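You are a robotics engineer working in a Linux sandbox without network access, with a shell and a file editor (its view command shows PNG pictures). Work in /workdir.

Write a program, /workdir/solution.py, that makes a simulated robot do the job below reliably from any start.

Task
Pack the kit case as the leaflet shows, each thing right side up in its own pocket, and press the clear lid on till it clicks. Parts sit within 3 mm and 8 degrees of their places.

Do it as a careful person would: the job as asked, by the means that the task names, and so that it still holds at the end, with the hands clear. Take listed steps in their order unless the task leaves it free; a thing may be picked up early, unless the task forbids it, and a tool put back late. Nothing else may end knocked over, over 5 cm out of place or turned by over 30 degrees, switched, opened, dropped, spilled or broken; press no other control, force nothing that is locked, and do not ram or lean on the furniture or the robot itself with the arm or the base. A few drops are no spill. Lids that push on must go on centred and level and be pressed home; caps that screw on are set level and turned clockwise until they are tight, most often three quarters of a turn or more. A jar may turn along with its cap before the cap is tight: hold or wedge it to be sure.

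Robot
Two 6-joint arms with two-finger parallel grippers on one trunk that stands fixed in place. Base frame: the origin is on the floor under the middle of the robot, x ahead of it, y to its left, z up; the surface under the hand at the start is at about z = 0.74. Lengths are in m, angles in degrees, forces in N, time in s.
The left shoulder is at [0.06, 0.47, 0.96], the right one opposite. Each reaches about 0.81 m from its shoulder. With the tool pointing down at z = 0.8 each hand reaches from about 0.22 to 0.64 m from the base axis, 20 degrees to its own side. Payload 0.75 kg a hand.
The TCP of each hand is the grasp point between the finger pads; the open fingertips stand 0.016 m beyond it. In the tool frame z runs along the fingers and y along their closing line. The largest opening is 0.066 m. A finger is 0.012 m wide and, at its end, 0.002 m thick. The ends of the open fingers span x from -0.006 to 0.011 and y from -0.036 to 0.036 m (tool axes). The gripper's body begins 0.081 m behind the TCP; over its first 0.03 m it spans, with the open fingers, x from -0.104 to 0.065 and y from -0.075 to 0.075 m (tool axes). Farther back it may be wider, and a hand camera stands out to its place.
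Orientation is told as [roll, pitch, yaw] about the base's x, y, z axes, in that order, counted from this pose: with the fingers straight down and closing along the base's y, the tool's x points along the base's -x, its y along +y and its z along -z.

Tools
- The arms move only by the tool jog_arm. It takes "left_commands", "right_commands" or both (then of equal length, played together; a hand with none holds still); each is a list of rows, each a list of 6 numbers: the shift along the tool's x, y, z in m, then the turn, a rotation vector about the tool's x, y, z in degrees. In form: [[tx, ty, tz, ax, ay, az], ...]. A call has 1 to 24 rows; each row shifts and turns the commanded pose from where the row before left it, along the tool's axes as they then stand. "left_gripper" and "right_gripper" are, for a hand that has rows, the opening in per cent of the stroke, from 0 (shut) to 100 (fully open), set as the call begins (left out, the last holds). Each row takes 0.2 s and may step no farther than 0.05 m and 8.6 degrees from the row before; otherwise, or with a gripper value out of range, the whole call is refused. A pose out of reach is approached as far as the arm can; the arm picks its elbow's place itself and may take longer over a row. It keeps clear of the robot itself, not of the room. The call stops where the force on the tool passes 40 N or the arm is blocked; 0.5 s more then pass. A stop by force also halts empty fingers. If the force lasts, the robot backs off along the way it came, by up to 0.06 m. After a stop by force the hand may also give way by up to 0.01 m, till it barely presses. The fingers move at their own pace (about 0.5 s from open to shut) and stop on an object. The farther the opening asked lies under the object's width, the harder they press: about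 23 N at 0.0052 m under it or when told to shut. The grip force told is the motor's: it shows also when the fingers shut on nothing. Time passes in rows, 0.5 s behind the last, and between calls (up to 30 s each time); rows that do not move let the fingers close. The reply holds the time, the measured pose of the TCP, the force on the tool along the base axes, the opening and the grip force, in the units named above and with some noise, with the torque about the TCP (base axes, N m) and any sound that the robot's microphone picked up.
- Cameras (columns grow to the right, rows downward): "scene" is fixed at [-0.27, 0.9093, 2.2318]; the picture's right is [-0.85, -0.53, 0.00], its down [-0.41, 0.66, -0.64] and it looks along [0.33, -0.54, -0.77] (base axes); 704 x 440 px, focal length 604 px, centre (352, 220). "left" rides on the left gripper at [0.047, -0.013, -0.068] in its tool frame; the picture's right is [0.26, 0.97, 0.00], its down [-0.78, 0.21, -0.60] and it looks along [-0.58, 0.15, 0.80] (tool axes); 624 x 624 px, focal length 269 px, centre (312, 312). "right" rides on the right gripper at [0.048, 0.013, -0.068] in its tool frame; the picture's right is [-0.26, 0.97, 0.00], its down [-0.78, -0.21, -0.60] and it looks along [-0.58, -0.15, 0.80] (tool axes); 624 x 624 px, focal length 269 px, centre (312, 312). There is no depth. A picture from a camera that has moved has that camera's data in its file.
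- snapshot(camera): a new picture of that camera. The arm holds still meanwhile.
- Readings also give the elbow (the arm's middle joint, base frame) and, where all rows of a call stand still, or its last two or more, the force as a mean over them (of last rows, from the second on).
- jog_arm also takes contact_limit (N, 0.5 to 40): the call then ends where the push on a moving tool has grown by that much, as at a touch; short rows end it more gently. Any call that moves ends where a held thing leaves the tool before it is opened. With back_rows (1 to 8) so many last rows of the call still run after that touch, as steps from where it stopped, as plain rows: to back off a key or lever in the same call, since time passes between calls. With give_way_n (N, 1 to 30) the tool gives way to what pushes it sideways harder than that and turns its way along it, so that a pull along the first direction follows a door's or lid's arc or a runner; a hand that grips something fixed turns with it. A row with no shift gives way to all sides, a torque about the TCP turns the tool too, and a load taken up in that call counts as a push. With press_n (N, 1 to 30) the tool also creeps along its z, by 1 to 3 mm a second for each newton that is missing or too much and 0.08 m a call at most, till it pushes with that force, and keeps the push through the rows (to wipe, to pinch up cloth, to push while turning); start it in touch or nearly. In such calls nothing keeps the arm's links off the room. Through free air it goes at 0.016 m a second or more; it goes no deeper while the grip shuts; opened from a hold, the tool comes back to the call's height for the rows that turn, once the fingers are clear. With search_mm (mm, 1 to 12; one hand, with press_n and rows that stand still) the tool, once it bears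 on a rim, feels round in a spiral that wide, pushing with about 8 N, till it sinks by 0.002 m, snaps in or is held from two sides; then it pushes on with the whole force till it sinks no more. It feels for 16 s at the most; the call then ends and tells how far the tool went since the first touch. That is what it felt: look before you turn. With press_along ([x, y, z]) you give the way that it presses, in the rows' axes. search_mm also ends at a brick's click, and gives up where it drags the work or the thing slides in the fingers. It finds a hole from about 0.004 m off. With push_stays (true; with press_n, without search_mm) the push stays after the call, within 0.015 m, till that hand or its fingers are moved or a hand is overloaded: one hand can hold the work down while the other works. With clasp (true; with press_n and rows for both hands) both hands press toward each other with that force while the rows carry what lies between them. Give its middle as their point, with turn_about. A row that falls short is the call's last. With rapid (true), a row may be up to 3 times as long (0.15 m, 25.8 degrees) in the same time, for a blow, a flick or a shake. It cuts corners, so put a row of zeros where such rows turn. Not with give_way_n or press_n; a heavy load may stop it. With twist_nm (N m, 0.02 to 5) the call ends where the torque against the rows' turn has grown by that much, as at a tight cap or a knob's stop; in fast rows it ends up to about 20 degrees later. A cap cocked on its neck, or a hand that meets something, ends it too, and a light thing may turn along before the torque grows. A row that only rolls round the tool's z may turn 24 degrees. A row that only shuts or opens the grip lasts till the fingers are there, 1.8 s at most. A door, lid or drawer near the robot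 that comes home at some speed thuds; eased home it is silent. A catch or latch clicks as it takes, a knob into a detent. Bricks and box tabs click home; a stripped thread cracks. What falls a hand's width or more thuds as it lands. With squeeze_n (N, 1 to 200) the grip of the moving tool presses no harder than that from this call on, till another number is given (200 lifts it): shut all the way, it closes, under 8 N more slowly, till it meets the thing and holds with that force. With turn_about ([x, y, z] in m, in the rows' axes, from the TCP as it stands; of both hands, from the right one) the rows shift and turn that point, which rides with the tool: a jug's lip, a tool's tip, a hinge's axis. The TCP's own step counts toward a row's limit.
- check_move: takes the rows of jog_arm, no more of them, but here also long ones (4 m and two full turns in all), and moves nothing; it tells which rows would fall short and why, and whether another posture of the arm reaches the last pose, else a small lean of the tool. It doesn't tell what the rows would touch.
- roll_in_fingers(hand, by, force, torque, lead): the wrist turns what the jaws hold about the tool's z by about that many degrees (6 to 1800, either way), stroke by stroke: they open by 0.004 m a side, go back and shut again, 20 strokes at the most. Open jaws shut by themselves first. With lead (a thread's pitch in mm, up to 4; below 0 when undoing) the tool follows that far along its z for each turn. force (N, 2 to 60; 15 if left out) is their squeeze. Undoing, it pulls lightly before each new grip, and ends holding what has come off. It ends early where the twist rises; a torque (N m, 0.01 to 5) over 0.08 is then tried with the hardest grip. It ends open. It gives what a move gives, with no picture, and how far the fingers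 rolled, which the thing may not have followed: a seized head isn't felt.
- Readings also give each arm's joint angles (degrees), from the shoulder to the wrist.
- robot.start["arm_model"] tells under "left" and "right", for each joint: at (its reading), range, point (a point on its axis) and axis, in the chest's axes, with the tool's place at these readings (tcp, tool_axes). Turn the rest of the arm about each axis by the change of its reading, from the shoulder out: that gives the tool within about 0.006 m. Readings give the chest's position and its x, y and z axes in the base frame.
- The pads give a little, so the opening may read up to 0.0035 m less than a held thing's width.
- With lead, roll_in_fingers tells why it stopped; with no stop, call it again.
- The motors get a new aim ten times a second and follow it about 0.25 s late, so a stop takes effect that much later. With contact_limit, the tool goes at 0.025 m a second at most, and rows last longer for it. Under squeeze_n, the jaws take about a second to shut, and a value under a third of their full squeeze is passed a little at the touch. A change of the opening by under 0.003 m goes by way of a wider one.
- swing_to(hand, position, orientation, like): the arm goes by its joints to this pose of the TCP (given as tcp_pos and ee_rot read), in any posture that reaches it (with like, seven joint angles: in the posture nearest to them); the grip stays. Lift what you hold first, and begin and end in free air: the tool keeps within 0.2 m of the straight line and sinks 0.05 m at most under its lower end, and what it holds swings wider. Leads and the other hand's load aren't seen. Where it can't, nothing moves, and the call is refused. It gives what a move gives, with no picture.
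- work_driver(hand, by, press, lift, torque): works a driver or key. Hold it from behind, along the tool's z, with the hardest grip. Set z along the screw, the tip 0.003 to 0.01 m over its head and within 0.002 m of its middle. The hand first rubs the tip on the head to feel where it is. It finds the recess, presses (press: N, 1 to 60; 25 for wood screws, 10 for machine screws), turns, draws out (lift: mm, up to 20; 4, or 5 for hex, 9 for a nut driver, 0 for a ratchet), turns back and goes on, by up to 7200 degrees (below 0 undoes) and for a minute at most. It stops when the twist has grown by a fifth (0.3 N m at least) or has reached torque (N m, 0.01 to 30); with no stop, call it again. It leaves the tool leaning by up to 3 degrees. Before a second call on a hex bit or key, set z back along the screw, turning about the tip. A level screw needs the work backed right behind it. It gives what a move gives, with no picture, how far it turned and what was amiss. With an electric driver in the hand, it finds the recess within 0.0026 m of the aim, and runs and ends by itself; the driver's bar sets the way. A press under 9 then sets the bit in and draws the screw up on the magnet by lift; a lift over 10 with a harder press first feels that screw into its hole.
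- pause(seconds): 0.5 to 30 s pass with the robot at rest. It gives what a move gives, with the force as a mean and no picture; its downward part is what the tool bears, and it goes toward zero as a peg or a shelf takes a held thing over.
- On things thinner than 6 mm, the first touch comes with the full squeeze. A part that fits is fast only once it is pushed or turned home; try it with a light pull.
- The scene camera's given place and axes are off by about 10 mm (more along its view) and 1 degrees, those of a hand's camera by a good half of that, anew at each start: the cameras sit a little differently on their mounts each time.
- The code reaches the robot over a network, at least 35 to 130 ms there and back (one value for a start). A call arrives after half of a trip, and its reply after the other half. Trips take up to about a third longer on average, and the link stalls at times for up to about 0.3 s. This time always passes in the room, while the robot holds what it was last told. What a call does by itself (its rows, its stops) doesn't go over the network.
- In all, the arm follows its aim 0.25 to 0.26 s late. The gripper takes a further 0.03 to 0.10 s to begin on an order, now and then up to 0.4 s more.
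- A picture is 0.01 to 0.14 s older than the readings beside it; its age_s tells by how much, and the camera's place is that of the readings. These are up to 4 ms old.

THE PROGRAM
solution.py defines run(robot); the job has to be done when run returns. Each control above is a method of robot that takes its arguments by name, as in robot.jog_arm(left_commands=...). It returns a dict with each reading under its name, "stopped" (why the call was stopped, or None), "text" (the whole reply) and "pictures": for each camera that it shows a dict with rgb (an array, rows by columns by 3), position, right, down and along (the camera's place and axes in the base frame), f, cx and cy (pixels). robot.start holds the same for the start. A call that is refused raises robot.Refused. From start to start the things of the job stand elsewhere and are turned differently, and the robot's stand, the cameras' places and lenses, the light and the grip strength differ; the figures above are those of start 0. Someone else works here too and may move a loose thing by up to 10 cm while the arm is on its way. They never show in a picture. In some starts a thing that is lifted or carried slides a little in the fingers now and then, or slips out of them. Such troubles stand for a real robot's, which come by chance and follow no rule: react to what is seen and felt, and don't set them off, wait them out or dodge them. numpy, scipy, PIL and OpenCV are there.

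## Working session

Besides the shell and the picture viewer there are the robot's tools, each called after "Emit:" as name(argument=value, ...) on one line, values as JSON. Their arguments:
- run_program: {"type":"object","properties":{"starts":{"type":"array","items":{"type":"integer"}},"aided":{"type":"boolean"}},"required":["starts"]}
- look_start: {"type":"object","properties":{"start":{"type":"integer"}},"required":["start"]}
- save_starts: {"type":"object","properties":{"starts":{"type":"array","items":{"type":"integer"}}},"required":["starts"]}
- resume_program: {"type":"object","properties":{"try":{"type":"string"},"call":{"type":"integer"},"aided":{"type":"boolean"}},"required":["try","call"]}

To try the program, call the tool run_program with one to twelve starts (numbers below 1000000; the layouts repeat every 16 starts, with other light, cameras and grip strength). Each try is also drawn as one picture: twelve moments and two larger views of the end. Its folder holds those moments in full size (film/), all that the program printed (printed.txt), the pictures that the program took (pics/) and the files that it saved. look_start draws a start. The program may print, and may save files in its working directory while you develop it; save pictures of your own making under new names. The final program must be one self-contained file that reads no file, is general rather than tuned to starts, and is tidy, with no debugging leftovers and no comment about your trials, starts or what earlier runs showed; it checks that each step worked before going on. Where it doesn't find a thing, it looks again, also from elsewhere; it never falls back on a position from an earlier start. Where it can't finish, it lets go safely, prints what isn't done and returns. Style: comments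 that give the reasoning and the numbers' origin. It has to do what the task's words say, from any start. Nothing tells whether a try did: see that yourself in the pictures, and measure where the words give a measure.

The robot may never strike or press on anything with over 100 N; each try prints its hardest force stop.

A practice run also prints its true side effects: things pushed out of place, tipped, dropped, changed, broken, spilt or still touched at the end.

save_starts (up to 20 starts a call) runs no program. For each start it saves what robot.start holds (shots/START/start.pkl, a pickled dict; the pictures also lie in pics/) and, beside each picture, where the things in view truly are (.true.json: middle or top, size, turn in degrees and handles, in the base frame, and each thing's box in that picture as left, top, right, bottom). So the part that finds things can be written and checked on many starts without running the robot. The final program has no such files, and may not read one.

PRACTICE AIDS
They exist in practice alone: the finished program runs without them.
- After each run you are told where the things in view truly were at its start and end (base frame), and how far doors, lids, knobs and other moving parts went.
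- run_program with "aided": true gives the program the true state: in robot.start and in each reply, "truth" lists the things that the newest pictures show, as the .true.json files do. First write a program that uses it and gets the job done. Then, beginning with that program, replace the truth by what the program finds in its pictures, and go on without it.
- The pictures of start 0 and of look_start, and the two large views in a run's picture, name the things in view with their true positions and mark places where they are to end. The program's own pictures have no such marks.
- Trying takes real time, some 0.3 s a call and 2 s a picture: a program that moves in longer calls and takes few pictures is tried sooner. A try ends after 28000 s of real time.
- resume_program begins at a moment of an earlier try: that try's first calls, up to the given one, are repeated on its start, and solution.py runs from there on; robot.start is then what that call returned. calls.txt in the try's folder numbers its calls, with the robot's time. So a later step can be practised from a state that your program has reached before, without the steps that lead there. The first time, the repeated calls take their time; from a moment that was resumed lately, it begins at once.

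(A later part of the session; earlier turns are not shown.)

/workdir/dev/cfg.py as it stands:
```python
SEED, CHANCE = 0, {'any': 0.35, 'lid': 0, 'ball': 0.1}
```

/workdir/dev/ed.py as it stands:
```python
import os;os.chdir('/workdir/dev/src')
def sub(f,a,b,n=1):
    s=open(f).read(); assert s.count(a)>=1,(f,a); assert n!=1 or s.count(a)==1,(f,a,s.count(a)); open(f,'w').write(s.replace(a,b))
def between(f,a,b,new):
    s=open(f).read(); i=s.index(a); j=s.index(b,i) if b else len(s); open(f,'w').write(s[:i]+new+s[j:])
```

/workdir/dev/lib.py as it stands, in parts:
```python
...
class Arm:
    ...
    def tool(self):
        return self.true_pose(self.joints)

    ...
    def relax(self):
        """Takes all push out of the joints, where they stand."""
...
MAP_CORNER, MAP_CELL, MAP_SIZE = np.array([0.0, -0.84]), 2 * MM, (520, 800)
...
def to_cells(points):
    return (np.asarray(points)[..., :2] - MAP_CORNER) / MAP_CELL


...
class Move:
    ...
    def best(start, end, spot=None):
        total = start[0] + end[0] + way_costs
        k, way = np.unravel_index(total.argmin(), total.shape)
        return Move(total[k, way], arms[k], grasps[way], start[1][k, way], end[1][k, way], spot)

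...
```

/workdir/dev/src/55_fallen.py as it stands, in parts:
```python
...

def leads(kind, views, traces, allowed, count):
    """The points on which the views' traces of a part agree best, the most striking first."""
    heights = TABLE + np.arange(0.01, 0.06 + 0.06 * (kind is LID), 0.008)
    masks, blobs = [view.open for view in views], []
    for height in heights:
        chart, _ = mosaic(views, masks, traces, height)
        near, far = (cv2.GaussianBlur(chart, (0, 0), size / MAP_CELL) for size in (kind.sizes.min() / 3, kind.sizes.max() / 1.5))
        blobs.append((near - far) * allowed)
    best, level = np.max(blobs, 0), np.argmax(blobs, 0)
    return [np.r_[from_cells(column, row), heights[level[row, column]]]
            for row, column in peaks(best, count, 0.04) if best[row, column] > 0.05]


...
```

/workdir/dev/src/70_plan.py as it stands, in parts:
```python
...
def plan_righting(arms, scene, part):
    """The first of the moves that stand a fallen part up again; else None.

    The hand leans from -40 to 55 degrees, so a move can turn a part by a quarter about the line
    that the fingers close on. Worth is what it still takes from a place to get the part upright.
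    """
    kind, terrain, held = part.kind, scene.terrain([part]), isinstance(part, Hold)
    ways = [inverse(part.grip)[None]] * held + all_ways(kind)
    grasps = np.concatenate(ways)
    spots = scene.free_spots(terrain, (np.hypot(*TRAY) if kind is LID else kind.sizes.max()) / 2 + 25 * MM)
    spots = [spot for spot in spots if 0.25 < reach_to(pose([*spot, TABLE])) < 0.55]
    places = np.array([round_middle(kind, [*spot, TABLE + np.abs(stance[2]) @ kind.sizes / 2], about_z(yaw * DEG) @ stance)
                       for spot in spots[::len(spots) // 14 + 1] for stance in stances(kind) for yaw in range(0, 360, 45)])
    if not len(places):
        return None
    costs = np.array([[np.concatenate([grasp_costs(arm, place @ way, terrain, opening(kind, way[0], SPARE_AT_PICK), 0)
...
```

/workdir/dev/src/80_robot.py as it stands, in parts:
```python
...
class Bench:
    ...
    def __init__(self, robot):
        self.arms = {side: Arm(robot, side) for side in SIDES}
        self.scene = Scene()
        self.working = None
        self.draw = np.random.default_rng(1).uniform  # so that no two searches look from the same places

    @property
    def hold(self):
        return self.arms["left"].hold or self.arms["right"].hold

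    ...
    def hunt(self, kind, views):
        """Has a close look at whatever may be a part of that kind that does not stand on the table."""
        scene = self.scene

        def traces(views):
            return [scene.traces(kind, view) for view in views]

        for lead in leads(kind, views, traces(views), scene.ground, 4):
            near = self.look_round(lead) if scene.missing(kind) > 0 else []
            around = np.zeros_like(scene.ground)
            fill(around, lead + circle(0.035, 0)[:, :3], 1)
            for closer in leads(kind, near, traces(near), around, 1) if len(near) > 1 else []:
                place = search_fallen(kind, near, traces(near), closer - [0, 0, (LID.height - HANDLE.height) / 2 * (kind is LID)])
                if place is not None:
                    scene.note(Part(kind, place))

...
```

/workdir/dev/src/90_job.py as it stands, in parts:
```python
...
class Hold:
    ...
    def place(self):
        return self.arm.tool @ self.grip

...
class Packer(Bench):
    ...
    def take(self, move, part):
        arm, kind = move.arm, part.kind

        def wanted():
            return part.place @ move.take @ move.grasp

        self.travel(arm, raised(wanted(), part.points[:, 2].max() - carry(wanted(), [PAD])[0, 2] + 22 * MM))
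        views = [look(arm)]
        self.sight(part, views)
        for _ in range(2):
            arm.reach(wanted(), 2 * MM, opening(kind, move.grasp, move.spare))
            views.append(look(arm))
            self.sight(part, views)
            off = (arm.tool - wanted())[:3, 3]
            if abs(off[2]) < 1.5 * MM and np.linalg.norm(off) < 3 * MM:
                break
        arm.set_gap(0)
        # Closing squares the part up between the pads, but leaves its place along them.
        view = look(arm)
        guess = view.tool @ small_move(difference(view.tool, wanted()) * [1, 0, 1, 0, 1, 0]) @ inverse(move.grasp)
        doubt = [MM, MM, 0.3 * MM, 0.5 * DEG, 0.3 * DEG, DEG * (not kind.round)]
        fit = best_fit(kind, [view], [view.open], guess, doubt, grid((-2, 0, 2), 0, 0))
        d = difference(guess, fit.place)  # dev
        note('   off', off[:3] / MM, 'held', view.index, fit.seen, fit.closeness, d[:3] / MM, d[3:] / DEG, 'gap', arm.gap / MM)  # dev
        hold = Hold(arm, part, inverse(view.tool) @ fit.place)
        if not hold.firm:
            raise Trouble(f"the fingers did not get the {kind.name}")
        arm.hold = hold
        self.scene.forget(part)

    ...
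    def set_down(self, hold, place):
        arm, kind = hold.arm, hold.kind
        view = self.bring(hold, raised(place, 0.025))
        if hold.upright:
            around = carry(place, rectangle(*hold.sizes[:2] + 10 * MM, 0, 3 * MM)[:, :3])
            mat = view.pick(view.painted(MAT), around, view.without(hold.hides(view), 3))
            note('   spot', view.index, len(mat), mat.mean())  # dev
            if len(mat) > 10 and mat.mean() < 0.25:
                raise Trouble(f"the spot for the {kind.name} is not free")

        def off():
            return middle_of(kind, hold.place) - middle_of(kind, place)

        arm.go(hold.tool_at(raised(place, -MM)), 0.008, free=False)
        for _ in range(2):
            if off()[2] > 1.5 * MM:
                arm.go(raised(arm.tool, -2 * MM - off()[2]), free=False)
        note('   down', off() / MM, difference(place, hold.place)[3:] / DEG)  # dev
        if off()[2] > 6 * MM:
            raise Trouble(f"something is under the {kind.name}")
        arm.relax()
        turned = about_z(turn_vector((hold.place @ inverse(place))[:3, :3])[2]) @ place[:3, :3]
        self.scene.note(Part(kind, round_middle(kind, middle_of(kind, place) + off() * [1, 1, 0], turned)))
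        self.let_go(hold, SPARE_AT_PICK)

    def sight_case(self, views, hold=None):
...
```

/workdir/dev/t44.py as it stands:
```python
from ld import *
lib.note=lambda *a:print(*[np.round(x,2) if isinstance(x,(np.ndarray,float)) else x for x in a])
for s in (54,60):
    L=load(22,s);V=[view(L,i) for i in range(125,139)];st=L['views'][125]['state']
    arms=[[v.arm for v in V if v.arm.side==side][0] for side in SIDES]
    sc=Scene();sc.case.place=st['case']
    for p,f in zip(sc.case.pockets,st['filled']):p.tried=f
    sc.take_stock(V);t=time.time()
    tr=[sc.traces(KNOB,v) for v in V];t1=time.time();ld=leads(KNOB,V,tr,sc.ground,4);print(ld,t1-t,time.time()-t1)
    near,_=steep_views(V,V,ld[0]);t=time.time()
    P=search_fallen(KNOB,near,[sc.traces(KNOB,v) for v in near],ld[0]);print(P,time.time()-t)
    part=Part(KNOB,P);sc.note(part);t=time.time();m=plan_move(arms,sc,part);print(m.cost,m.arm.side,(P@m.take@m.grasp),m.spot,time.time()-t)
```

```bash
cd /workdir/dev; sed -i 's/ways = \[inverse(part.grip)\[None\]\] \* held + all_ways(kind)/ways = ([inverse(part.grip)[None]] if held else []) + all_ways(kind)/' src/70_plan.py; sh mk.sh dev/rec.py dev/cfg.py dev/e13.py dev/e8.py; python t44.py
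```

```text
   stock [('knob', 1)]
[array([ 0.5 , -0.06,  0.77]), array([ 0.47, -0.65,  0.75]), array([0.82, 0.38, 0.8 ]), array([0.86, 0.39, 0.77])] 1.4358763694763184 1.5995516777038574
   fallen knob [125, 126, 127, 132, 133, 134, 135, 137] [500. -60. 774.] [498.71 -59.47 773.39] lean 91.78 close 0.6 cover 1 top None merit 0.51
[[-0.03 -0.25  0.97  0.49]
 [-0.01  0.97  0.25 -0.06]
 [-1.    0.   -0.03  0.77]
 [ 0.    0.    0.    1.  ]] 0.8995640277862549
   righting 14.0 1.41 0.67 11.29 to lean 90.0 tilt -10.0 span 22.0
13.375162988357758 right [[-0.97 -0.24  0.1   0.5 ]
 [-0.22  0.95  0.2  -0.06]
 [-0.14  0.17 -0.97  0.79]
 [ 0.    0.    0.    1.  ]] [[ 0.   -1.    0.    0.42]
 [ 0.    0.    1.   -0.37]
 [-1.    0.    0.    0.75]
 [ 0.    0.    0.    1.  ]] 1.3537614345550537
   stock [('knob', 1)]
[array([ 0.54, -0.84,  0.76]), array([ 0.58, -0.18,  0.75]), array([ 0.54, -0.8 ,  0.79]), array([0.69, 0.43, 0.76])] 1.4482507705688477 1.582930088043213Traceback (most recent call last):
  File "/workdir/dev/t44.py", line 11, in <module>
    P=search_fallen(KNOB,near,[sc.traces(KNOB,v) for v in near],ld[0]);print(P,time.time()-t)
  File "/workdir/dev/lib.py", line 1029, in search_fallen
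    fits = [fit_part(kind, views, masks, round_middle(kind, lead + shift, attitude), doubt, (14, 9, 6, 4, 3, 2))
            ~~~~~~~~^^^^^^^^^^^^^^^^^^^^^^^^^^^^^^^^^^^^^^^^^^^^^^^^^^^^^^^^^^^^^^^^^^^^^^^^^^^^^^^^^^^^^^^^^^^^
  File "/workdir/dev/lib.py", line 787, in fit_part
    return Fit(views, masks, shown, guess, doubt, reaches)
  File "/workdir/dev/lib.py", line 526, in __init__
    slopes, offsets, contrast = self._measure(views, masks, outline_from, reach)
    ^^^^^^^^^^^^^^^^^^^^^^^^^
ValueError: not enough values to unpack (expected 3, got 0)
```

```bash
cd /workdir/dev; python - <<'E'
from ed import *
f='80_robot.py'
sub(f,'''        for lead in leads(kind, views, traces(views), scene.ground, 4):
''','''        rows, columns = np.indices(scene.ground.shape)
        away = np.hypot(*(np.array([columns, rows]).T - to_cells(self.last_place)).T) * MAP_CELL
        for lead in leads(kind, views, traces(views), scene.ground / (1 + (away / 0.25) ** 2), 4):
''')
sub(f,'''        self.working = None
        self.draw''','''        self.working = None
        self.last_place = np.array([0.45, 0])          # where a part was last reached for or held
        self.draw''')
f='90_job.py'
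sub(f,'''        arm, kind = move.arm, part.kind

        def wanted''','''        arm, kind, self.last_place = move.arm, part.kind, part.place[:2, 3]

        def wanted''')
sub(f,'''            arm.relax()
            if not (arm.hold and arm.hold.firm):
''','''            arm.relax()
            if arm.hold:
                self.last_place = arm.tool[:2, 3]
            if not (arm.hold and arm.hold.firm):
''')
sub('55_fallen.py','if best[row, column] > 0.05]','if best[row, column] > 0.03]')
sub('55_fallen.py','def leads(kind, views, traces, allowed, count):\n    """The points on which the views\' traces of a part agree best, the most striking first."""','def leads(kind, views, traces, likely, count):\n    """The points on which the views\' traces of a part agree best, weighted by a map of where it is likely."""')
sub('55_fallen.py','* allowed','* likely')
E
sh mk.sh dev/rec.py dev/cfg.py dev/e13.py dev/e8.py
```

```text
(no output)
```

Emit:
run_program(starts=[49,54,60,61], aided=true)

```text
start 49: the program ran to its end; ended at 721 s after 384 calls; force stops 0; side effects: none; picture: runs/026_start49/film.png
truly, at the start (base frame, m): kit case middle [0.418, 0.03, 0.751], turned -90.0 degrees; red switch box middle [0.336, -0.303, 0.751], turned -178.0 degrees; brown switch box middle [0.368, -0.163, 0.751], turned -28.0 degrees; blue switch box middle [0.273, -0.003, 0.751], turned 125.0 degrees; white controller pack middle [0.318, -0.236, 0.751], turned -102.0 degrees; white controller pack middle [0.311, -0.399, 0.751], turned -1.0 degrees; purple ball middle [0.57, 0.363, 0.757], turned 133.0 degrees; black ball seat middle [0.354, 0.264, 0.751], turned 111.0 degrees; cable tin middle [0.565, -0.076, 0.752], turned -94.0 degrees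; tenting leg middle [0.475, 0.362, 0.757], turned 48.0 degrees; tenting leg middle [0.456, 0.276, 0.757], turned 128.0 degrees; tenting leg middle [0.43, 0.209, 0.757], turned -146.0 degrees; tenting leg middle [0.324, 0.193, 0.757], turned -164.0 degrees; brass knob middle [0.256, 0.125, 0.751], turned 36.0 degrees; brass knob middle [0.241, 0.255, 0.751], turned 124.0 degrees; screw vial middle [0.536, 0.199, 0.76], turned 50.0 degrees
truly, at the end (base frame, m): kit case middle [0.418, 0.03, 0.751], turned -90.0 degrees; red switch box middle [0.33, -0.272, 0.751], turned -179.0 degrees; brown switch box middle [0.368, -0.163, 0.751], turned -28.0 degrees; blue switch box middle [0.273, -0.003, 0.751], turned 125.0 degrees; white controller pack middle [0.318, -0.236, 0.751], turned -102.0 degrees; white controller pack middle [0.311, -0.399, 0.751], turned -1.0 degrees; purple ball middle [0.57, 0.363, 0.757], turned 133.0 degrees; black ball seat middle [0.354, 0.264, 0.751], turned 111.0 degrees; cable tin middle [0.565, -0.076, 0.752], turned -94.0 degrees; tenting leg middle [0.475, 0.362, 0.757], turned 48.0 degrees; tenting leg middle [0.456, 0.276, 0.757], turned 128.0 degrees; tenting leg middle [0.43, 0.209, 0.757], turned -146.0 degrees; tenting leg middle [0.324, 0.193, 0.757], turned -164.0 degrees; brass knob middle [0.256, 0.125, 0.751], turned 36.0 degrees; brass knob middle [0.241, 0.255, 0.751], turned 124.0 degrees; screw vial middle [0.536, 0.199, 0.76], turned 50.0 degrees
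exception no red switch box is in sight

start 54: the program ran to its end; ended at 1073 s after 588 calls; force stops 0; side effects: none; picture: runs/026_start54/film.png
truly, at the start (base frame, m): kit case middle [0.463, -0.073, 0.751], turned -83.0 degrees; red switch box middle [0.351, -0.406, 0.751], turned 130.0 degrees; brown switch box middle [0.395, -0.564, 0.751], turned -109.0 degrees; blue switch box middle [0.292, -0.201, 0.751], turned 114.0 degrees; white controller pack middle [0.461, -0.347, 0.751], turned -173.0 degrees; white controller pack middle [0.425, -0.277, 0.751], turned 171.0 degrees; purple ball middle [0.388, 0.242, 0.757], turned 152.0 degrees; black ball seat middle [0.474, 0.134, 0.751], turned 68.0 degrees; cable tin middle [0.376, 0.171, 0.752], turned 97.0 degrees; tenting leg middle [0.601, 0.078, 0.757], turned -103.0 degrees; tenting leg middle [0.301, 0.04, 0.757], turned 34.0 degrees; tenting leg middle [0.334, -0.091, 0.757], turned 173.0 degrees; tenting leg middle [0.321, 0.266, 0.757], turned -124.0 degrees; brass knob middle [0.404, 0.109, 0.751], turned -94.0 degrees; brass knob middle [0.608, 0.028, 0.751], turned 42.0 degrees; screw vial middle [0.588, 0.269, 0.76], turned 54.0 degrees
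truly, at the end (base frame, m): kit case middle [0.462, -0.074, 0.751], turned -84.0 degrees; red switch box middle [0.512, 0.017, 0.761], turned 96.0 degrees; brown switch box middle [0.521, -0.068, 0.761], turned -83.0 degrees; blue switch box middle [0.411, -0.173, 0.773], turned 110.0 degrees; white controller pack middle [0.462, -0.347, 0.751], turned -172.0 degrees; white controller pack middle [0.425, -0.277, 0.751], turned 171.0 degrees; purple ball middle [0.388, 0.242, 0.757], turned 152.0 degrees; black ball seat middle [0.474, 0.134, 0.751], turned 68.0 degrees; cable tin middle [0.376, 0.171, 0.752], turned 97.0 degrees; tenting leg middle [0.601, 0.078, 0.757], turned -103.0 degrees; tenting leg middle [0.301, 0.04, 0.757], turned 34.0 degrees; tenting leg middle [0.334, -0.091, 0.757], turned 173.0 degrees; tenting leg middle [0.321, 0.266, 0.757], turned -124.0 degrees; brass knob middle [0.404, 0.109, 0.751], turned -94.0 degrees; brass knob middle [0.608, 0.028, 0.751], turned 42.0 degrees; screw vial middle [0.588, 0.269, 0.76], turned 54.0 degrees
exception no blue switch box is in sight

start 60: the program ran to its end; ended at 2967 s after 1725 calls; force stops 0; side effects: none; picture: runs/026_start60/film.png
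truly, at the start (base frame, m): kit case middle [0.41, -0.114, 0.751], turned -90.0 degrees; red switch box middle [0.339, -0.306, 0.751], turned -87.0 degrees; brown switch box middle [0.566, -0.195, 0.751], turned -165.0 degrees; blue switch box middle [0.334, -0.426, 0.751], turned 87.0 degrees; white controller pack middle [0.28, -0.249, 0.751], turned -71.0 degrees; white controller pack middle [0.27, -0.409, 0.751], turned -179.0 degrees; purple ball middle [0.33, 0.24, 0.757], turned 88.0 degrees; black ball seat middle [0.334, 0.324, 0.751], turned 37.0 degrees; cable tin middle [0.643, 0.226, 0.752], turned 24.0 degrees; tenting leg middle [0.338, 0.054, 0.757], turned 34.0 degrees; tenting leg middle [0.226, 0.25, 0.757], turned -22.0 degrees; tenting leg middle [0.449, 0.137, 0.757], turned 169.0 degrees; tenting leg middle [0.259, 0.068, 0.757], turned -176.0 degrees; brass knob middle [0.46, 0.379, 0.751], turned -134.0 degrees; brass knob middle [0.603, -0.037, 0.751], turned 178.0 degrees; screw vial middle [0.4, 0.221, 0.76], turned -156.0 degrees
truly, at the end (base frame, m): kit case middle [0.41, -0.113, 0.751], turned -90.0 degrees; red switch box middle [0.47, -0.028, 0.761], turned -91.0 degrees; brown switch box middle [0.47, -0.113, 0.761], turned -90.0 degrees; blue switch box middle [0.469, -0.199, 0.761], turned 90.0 degrees; white controller pack middle [0.41, -0.175, 0.761], turned -90.0 degrees; white controller pack middle [0.409, -0.218, 0.761], turned 90.0 degrees; purple ball middle [0.41, -0.01, 0.767], turned 58.0 degrees; black ball seat middle [0.409, -0.06, 0.761], turned -56.0 degrees; cable tin middle [0.409, -0.118, 0.762], turned -14.0 degrees; tenting leg middle [0.349, -0.005, 0.767], turned 24.0 degrees; tenting leg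 middle [0.349, -0.061, 0.767], turned 58.0 degrees; tenting leg middle [0.412, 0.101, 0.748], turned -62.0 degrees; tenting leg middle [0.349, -0.033, 0.767], turned -135.0 degrees; brass knob middle [0.35, -0.119, 0.761], turned 126.0 degrees; brass knob middle [0.349, -0.153, 0.761], turned -12.0 degrees; screw vial middle [0.349, -0.184, 0.77], turned -96.0 degrees
exception no tenting leg is in sight

start 61: the program ran to its end; ended at 981 s after 524 calls; force stops 0; side effects: none; picture: runs/026_start61/film.png
truly, at the start (base frame, m): kit case middle [0.468, -0.12, 0.751], turned -90.0 degrees; red switch box middle [0.388, -0.305, 0.751], turned 88.0 degrees; brown switch box middle [0.309, -0.56, 0.751], turned -112.0 degrees; blue switch box middle [0.618, -0.189, 0.751], turned -65.0 degrees; white controller pack middle [0.367, -0.457, 0.751], turned 96.0 degrees; white controller pack middle [0.384, -0.525, 0.751], turned 110.0 degrees; purple ball middle [0.71, 0.279, 0.757], turned 137.0 degrees; black ball seat middle [0.454, 0.239, 0.751], turned -178.0 degrees; cable tin middle [0.332, 0.13, 0.752], turned 67.0 degrees; tenting leg middle [0.383, 0.046, 0.757], turned 49.0 degrees; tenting leg middle [0.624, 0.113, 0.757], turned 148.0 degrees; tenting leg middle [0.32, 0.247, 0.757], turned -128.0 degrees; tenting leg middle [0.602, 0.056, 0.757], turned 162.0 degrees; brass knob middle [0.522, 0.077, 0.751], turned -15.0 degrees; brass knob middle [0.627, -0.021, 0.751], turned 114.0 degrees; screw vial middle [0.292, 0.033, 0.76], turned 67.0 degrees
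truly, at the end (base frame, m): kit case middle [0.468, -0.12, 0.751], turned -90.0 degrees; red switch box middle [0.528, -0.035, 0.761], turned -90.0 degrees; brown switch box middle [0.412, -0.448, 0.75], turned -101.0 degrees; blue switch box middle [0.618, -0.189, 0.751], turned -65.0 degrees; white controller pack middle [0.367, -0.457, 0.751], turned 96.0 degrees; white controller pack middle [0.384, -0.525, 0.751], turned 110.0 degrees; purple ball middle [0.71, 0.279, 0.757], turned 137.0 degrees; black ball seat middle [0.454, 0.239, 0.751], turned -178.0 degrees; cable tin middle [0.332, 0.13, 0.752], turned 67.0 degrees; tenting leg middle [0.383, 0.046, 0.757], turned 49.0 degrees; tenting leg middle [0.624, 0.113, 0.757], turned 148.0 degrees; tenting leg middle [0.32, 0.247, 0.757], turned -128.0 degrees; tenting leg middle [0.602, 0.056, 0.757], turned 162.0 degrees; brass knob middle [0.522, 0.077, 0.751], turned -15.0 degrees; brass knob middle [0.303, -0.035, 0.751], turned -136.0 degrees; screw vial middle [0.292, 0.033, 0.76], turned 67.0 degrees
exception no brown switch box is in reach
```

```bash
cd /workdir; ls; ls dev dev/src; wc -l dev/src/*; cat dev/mk.sh; for s in 49 54 60 61; do echo "== $s"; grep -E "DROP|fallen|righting|TROUBLE|stock|tilt" runs/026_start$s/notes.txt | cut -c1-220 | head -60; done
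```

```text
__pycache__
dev
pics
runs
shots
solution.py
start0
dev:
all18.sh
arm.py
cal0.py
cfg.py
data
e10.py
e11.py
e12.py
e13.py
e2.py
e3.py
e4.py
e5.py
e6.py
e7.py
e8.py
e9.py
ed.py
kin.py
lay.py
ld.py
lib.py
mk.sh
plot.py
rec.py
sheet.py
solution_022.py
src
src_v1
src_v2
src_v3
sum.py
t1.py
t10.py
t11.py
t12.py
t13.py
t14.py
t15.py
t16.py
t17.py
t18.py
t19.py
t2.py
t20.py
t21.py
t22.py
t23.py
t24.py
t25.py
t26.py
t27.py
t28.py
t29.py
t3.py
t30.py
t31.py
t32.py
t33.py
t34.py
t35.py
t36.py
t37.py
t38.py
t39.py
t4.py
t40.py
t41.py
t42.py
t43.py
t44.py
t5.py
t6.py
t7.py
t8.py
t9.py

dev/src:
10_base.py
20_arm.py
30_view.py
40_case.py
50_parts.py
55_fallen.py
60_scene.py
70_plan.py
80_robot.py
90_job.py
   198 dev/src/10_base.py
   173 dev/src/20_arm.py
   180 dev/src/30_view.py
   162 dev/src/40_case.py
   263 dev/src/50_parts.py
    61 dev/src/55_fallen.py
   207 dev/src/60_scene.py
   243 dev/src/70_plan.py
   208 dev/src/80_robot.py
   386 dev/src/90_job.py
  2081 total
cd /workdir; cat dev/src/*.py > dev/lib.py; cat dev/lib.py "$@" > solution.py; python -m py_compile solution.py
== 49
   stock []
red switch box right tilt 15 lean 0 cost 6.46 relay [331.7 -304.9] t 140.30
DROP red switch box [332.9 -308.5 820.9] 34.74
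TROUBLE dropped on purpose
   stock [('red switch box', 1)]
   fallen red switch box [57, 58, 59, 60] [306.0 -274.0 750.0] [325.4 -274.0 751.7] lean 178.67 close 0.79 cover 1 top None merit 0.67
TROUBLE no red switch box is in reach
   stock [('red switch box', 1)]
   fallen red switch box [77, 78, 79, 80] [310.0 -274.0 750.0] [325.6 -274.1 751.5] lean 179.88 close 0.83 cover 1 top None merit 0.71
TROUBLE no red switch box is in reach
   stock [('red switch box', 1)]
   fallen red switch box [97, 98, 99, 100] [308.0 -274.0 758.0] [325.4 -274.1 752.0] lean 178.39 close 0.74 cover 1 top None merit 0.63
TROUBLE no red switch box is in reach
   stock [('red switch box', 1)]
   fallen red switch box [117, 118, 119, 120] [308.0 -274.0 758.0] [325.5 -274.0 751.7] lean 179.37 close 0.88 cover 1 top None merit 0.75
TROUBLE no red switch box is in reach
   stock []
red switch box right tilt 0 lean 0 cost 7.23 relay [529.7 -793.2] t 572.60
TROUBLE the red switch box is not as it was
   stock [('red switch box', 1)]
   fallen red switch box [154, 155, 156, 157] [528.0 -798.0 750.0] [528.9 -786.0 749.2] lean 168.18 close 0.33 cover 0.89 top None merit 0.25
   fallen red switch box [158, 159, 160, 161] [528.0 -772.0 798.0] [527.4 -775.8 782.0] lean 83.40 close 0.27 cover 1 top 0.25 merit 0.22
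   fallen red switch box [162, 163, 164, 165] [528.0 -622.0 798.0] [528.5 -625.1 785.1] lean 84.27 close 0.30 cover 1 top 0.31 merit 0.26
   fallen red switch box [166, 167, 168, 169] [364.0 -834.0 750.0] [369.3 -845.0 747.4] lean 159.78 close 0.12 cover 1 top None merit 0.10
TROUBLE no red switch box is in sight
== 54
   stock []
red switch box right tilt -40 lean 0 cost 9.49  [353.9 -406.6] t 132.50
brown switch box right tilt 20 lean 0 cost 3.13  [398.4 -564.8] t 174.70
DROP brown switch box [443.0 -376.8 820.3] 32.70
TROUBLE dropped on purpose
   stock []
brown switch box right tilt 20 lean 0 cost 3.53  [443.7 -392.6] t 249.40
blue switch box right tilt -5 lean 0 cost 2.05  [293.9 -200.6] t 286.20
DROP blue switch box [399.4 -154.9 820.6] 49.27
TROUBLE dropped on purpose
   stock [('blue switch box', 1)]
   fallen blue switch box [90, 91, 92, 93] [404.0 -148.0 782.0] [404.5 -149.3 774.1] lean 3.85 close 0.37 cover 1 top 0.44 merit 0.34
   fallen blue switch box [94, 95, 96, 97] [422.0 -198.0 782.0] [421.3 -197.2 778.5] lean 94.27 close 0.26 cover 1 top 0.60 merit 0.26
   fallen blue switch box [98, 99, 100, 101] [428.0 -276.0 758.0] [429.8 -259.6 755.9] lean 15.00 close 0.25 cover 0.93 top 0.04 merit 0.17
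   fallen blue switch box [102, 103, 104, 105] [464.0 -346.0 766.0] [479.5 -344.2 766.9] lean 177.80 close 0.18 cover 1 top None merit 0.15
TROUBLE no blue switch box is in sight
   stock [('blue switch box', 1)]
   fallen blue switch box [122, 123, 124, 125] [404.0 -148.0 782.0] [404.7 -150.2 773.5] lean 0.71 close 0.48 cover 1 top 0.59 merit 0.48
blue switch box right tilt -4 lean 1 cost 1.29  [404.7 -150.4] t 518.70
TROUBLE the blue switch box is not as it was
   stock [('blue switch box', 1)]
   fallen blue switch box [144, 145, 146, 147] [404.0 -148.0 782.0] [398.6 -134.1 772.2] lean 2.64 close 0.37 cover 1 top 0.38 merit 0.33
   fallen blue switch box [148, 149, 150, 151] [422.0 -198.0 782.0] [420.1 -181.4 779.2] lean 14.68 close 0.24 cover 1 top 0.36 merit 0.21
   fallen blue switch box [152, 153, 154, 155] [428.0 -276.0 766.0] [442.2 -280.0 767.5] lean 172.48 close 0.14 cover 0.98 top None merit 0.12
   fallen blue switch box [156, 157, 158, 159] [464.0 -346.0 766.0] [447.2 -347.5 766.0] lean 166.94 close 0.15 cover 0.92 top None merit 0.12
TROUBLE no blue switch box is in sight
   stock [('blue switch box', 1)]
   fallen blue switch box [176, 177, 178, 179] [404.0 -148.0 782.0] [398.2 -134.6 774.0] lean 178.02 close 0.28 cover 1 top None merit 0.24
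   fallen blue switch box [180, 181, 182, 183] [424.0 -198.0 782.0] [421.5 -199.0 763.6] lean 92.32 close 0.25 cover 1 top 0.27 merit 0.21
   fallen blue switch box [184, 185, 186, 187] [428.0 -276.0 766.0] [427.1 -276.9 744.5] lean 86.25 close 0.26 cover 0.74 top 0.03 merit 0.14
   fallen blue switch box [188, 189, 190, 191] [464.0 -346.0 766.0] [465.1 -346.8 780.5] lean 89.98 close 0.21 cover 0.84 top 0.00 merit 0.12
TROUBLE no blue switch box is in sight
   stock [('blue switch box', 1)]
   fallen blue switch box [208, 209, 210, 211] [404.0 -148.0 782.0] [398.7 -133.9 773.5] lean 1.24 close 0.39 cover 1 top 0.34 merit 0.34
   fallen blue switch box [212, 213, 214, 215] [422.0 -198.0 782.0] [423.0 -200.0 780.9] lean 90.03 close 0.28 cover 1 top 0.19 merit 0.22
   fallen blue switch box [216, 217, 218, 219] [428.0 -276.0 758.0] [428.2 -275.9 761.9] lean 88.80 close 0.25 cover 0.86 top 0.06 merit 0.16
   fallen blue switch box [220, 221, 222, 223] [464.0 -346.0 758.0] [464.4 -345.0 771.2] lean 89.95 close 0.23 cover 0.67 top 0.00 merit 0.11
TROUBLE no blue switch box is in sight
   stock [('blue switch box', 1)]
   fallen blue switch box [240, 241, 242, 243] [404.0 -148.0 782.0] [398.3 -133.6 774.4] lean 179.24 close 0.33 cover 1 top None merit 0.28
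   fallen blue switch box [244, 245, 246, 247] [422.0 -200.0 782.0] [421.1 -199.3 757.4] lean 95.25 close 0.23 cover 1 top None merit 0.19
   fallen blue switch box [248, 249, 250, 251] [426.0 -276.0 766.0] [426.3 -276.2 743.9] lean 89.49 close 0.24 cover 0.63 top -0.02 merit 0.11
   fallen blue switch box [252, 253, 254, 255] [464.0 -346.0 766.0] [462.3 -346.0 782.5] lean 91.14 close 0.17 cover 0.88 top 0.00 merit 0.11
TROUBLE no blue switch box is in sight
== 60
   stock []
red switch box right tilt -10 lean 0 cost 2.05  [344.9 -302.5] t 143.70
brown switch box right tilt -5 lean 0 cost 0.88  [571.9 -191.9] t 185.80
blue switch box right tilt 5 lean 0 cost 0.83  [340.3 -423.2] t 211.40
TROUBLE the blue switch box is not as it was
   stock []
blue switch box right tilt 5 lean 0 cost 0.90  [316.8 -514.2] t 268.80
DROP blue switch box [319.3 -518.4 814.2] 41.79
TROUBLE dropped on purpose
   stock []
blue switch box right tilt 5 lean 0 cost 0.93  [329.7 -492.1] t 352.40
cable tin left tilt -30 lean 0 cost 3.58  [647.8 229.9] t 388.40
DROP cable tin [648.0 230.8 801.4] 0.37
TROUBLE dropped on purpose
   stock []
cable tin left tilt -30 lean 0 cost 3.61  [650.3 231.0] t 457.20
ball seat left tilt -15 lean 0 cost 2.57  [337.8 328.1] t 496.10
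DROP ball seat [414.1 -57.9 813.2] 0.19
TROUBLE dropped on purpose
   stock []
ball left tilt -10 lean 0 cost 0.94  [334.3 243.6] t 564.10
controller pack right tilt 5 lean 0 cost 1.14  [285.8 -245.8] t 601.90
TROUBLE the controller pack is not as it was
   stock []
controller pack right tilt 5 lean 0 cost 1.14  [285.8 -246.0] t 668.30
TROUBLE the controller pack is not as it was
   stock []
controller pack right tilt 5 lean 0 cost 1.14  [285.8 -246.0] t 739.20
DROP controller pack [332.8 -217.5 815.4] 20.63
TROUBLE dropped on purpose
   stock [('controller pack', 1)]
   fallen controller pack [205, 206, 207, 208] [300.0 -218.0 782.0] [300.8 -218.3 760.8] lean 90.91 close 0.64 cover 1 top -0.03 merit 0.45
   righting 14.00 0.47 0.49 11.56 to lean 90.00 tilt 20.00 span 26.00
controller pack right tilt 19 lean 91 cost 12.52 relay [312.3 -219.2] t 846.30
   righting 14.00 0.00 0.51 11.56 to lean 90.00 tilt 24.03 span 26.00
   righting 14.00 1.86 0.33 0.00 to lean 0.00 tilt 40.00 span 26.00
controller pack right tilt -50 lean 90 cost 2.19 relay [363.0 -433.0] t 874.40
   righting 14.00 0.00 0.33 0.00 to lean 0.00 tilt 39.83 span 26.00
controller pack right tilt 5 lean 0 cost 1.05  [327.7 -510.4] t 901.40
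TROUBLE the controller pack is not as it was
   stock []
controller pack right tilt 5 lean 0 cost 1.05  [327.9 -510.2] t 963.10
controller pack right tilt 5 lean 0 cost 3.37  [276.5 -406.0] t 997.20
DROP controller pack [324.0 -370.2 818.3] 31.92
TROUBLE dropped on purpose
   stock [('controller pack', 1)]
   fallen controller pack [261, 262, 263, 264] [300.0 -386.0 766.0] [300.4 -386.2 753.5] lean 90.51 close 0.58 cover 1 top -0.05 merit 0.41
   righting 14.00 0.82 0.21 11.26 to lean 90.00 tilt 10.00 span 23.00
controller pack right tilt 11 lean 91 cost 12.29 relay [311.5 -383.4] t 1096.50
   righting 14.00 0.00 0.21 11.26 to lean 90.00 tilt 10.28 span 23.00
   righting 14.00 0.10 1.93 0.00 to lean 0.00 tilt -50.00 span 40.00
controller pack right tilt 40 lean 90 cost 2.03 relay [327.2 -501.8] t 1128.30
   righting 14.00 0.00 1.91 0.00 to lean 0.00 tilt -49.57 span 40.00
controller pack right tilt -5 lean 0 cost 1.80  [480.5 -780.2] t 1156.30
TROUBLE the controller pack is not as it was
   stock []
controller pack right tilt -5 lean 0 cost 1.81  [480.3 -780.9] t 1221.70
TROUBLE the controller pack is not as it was
   stock []
controller pack right tilt -5 lean 0 cost 1.81  [480.3 -780.6] t 1292.60
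== 61
   stock []
knob right tilt -45 lean 0 cost 7.94 relay [626.9 -13.5] t 135.40
red switch box right tilt 25 lean 0 cost 4.09  [389.8 -300.1] t 175.70
TROUBLE the red switch box is not as it was
   stock []
red switch box right tilt 25 lean 0 cost 4.67  [291.5 -304.4] t 231.20
brown switch box right tilt -5 lean 0 cost 1.84  [313.2 -556.4] t 275.10
DROP brown switch box [441.4 -437.5 826.3] 47.27
TROUBLE dropped on purpose
   stock [('brown switch box', 1)]
   fallen brown switch box [86, 87, 88, 89] [412.0 -462.0 758.0] [415.1 -443.6 750.2] lean 90.14 close 0.73 cover 1 top -0.31 merit 0.51
TROUBLE no brown switch box is in reach
   stock [('red switch box', 1), ('brown switch box', 1)]
   fallen red switch box [106, 107, 108, 109] [422.0 -648.0 750.0] [414.4 -664.5 752.5] lean 11.40 close 0.14 cover 0.99 top 0.20 merit 0.11
   fallen red switch box [110, 111, 112, 113] [590.0 -764.0 798.0] [592.4 -764.1 782.9] lean 92.09 close 0.24 cover 1 top None merit 0.21
   fallen red switch box [114, 115, 116, 117] [526.0 -56.0 774.0] [526.3 -70.9 771.6] lean 171.02 close 0.32 cover 1 top None merit 0.27
   fallen red switch box [118, 119, 120, 121] [582.0 -790.0 750.0] [582.4 -772.7 749.7] lean 176.97 close 0.16 cover 1 top None merit 0.13
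   fallen brown switch box [122, 123, 124, 125] [412.0 -462.0 758.0] [415.4 -443.4 750.1] lean 90.02 close 0.80 cover 1 top -0.33 merit 0.56
TROUBLE no red switch box is in sight
   stock [('brown switch box', 1)]
   fallen brown switch box [142, 143, 144, 145] [412.0 -462.0 758.0] [415.2 -443.6 749.9] lean 90.57 close 0.73 cover 1 top -0.34 merit 0.51
TROUBLE no brown switch box is in reach
   stock [('brown switch box', 1)]
   fallen brown switch box [162, 163, 164, 165] [412.0 -460.0 758.0] [415.0 -443.5 750.1] lean 89.47 close 0.76 cover 1 top -0.31 merit 0.53
TROUBLE no brown switch box is in reach
   stock [('brown switch box', 1)]
   fallen brown switch box [182, 183, 184, 185] [412.0 -462.0 758.0] [415.1 -443.6 749.9] lean 89.67 close 0.83 cover 1 top -0.33 merit 0.58
TROUBLE no brown switch box is in reach
   stock [('brown switch box', 1)]
   fallen brown switch box [202, 203, 204, 205] [412.0 -462.0 758.0] [415.3 -443.7 749.9] lean 90.44 close 0.86 cover 1 top -0.12 merit 0.60
TROUBLE no brown switch box is in reach
   stock [('brown switch box', 1)]
   fallen brown switch box [222, 223, 224, 225] [412.0 -460.0 758.0] [415.2 -443.6 749.9] lean 89.94 close 0.85 cover 1 top -0.34 merit 0.59
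TROUBLE no brown switch box is in reach
```

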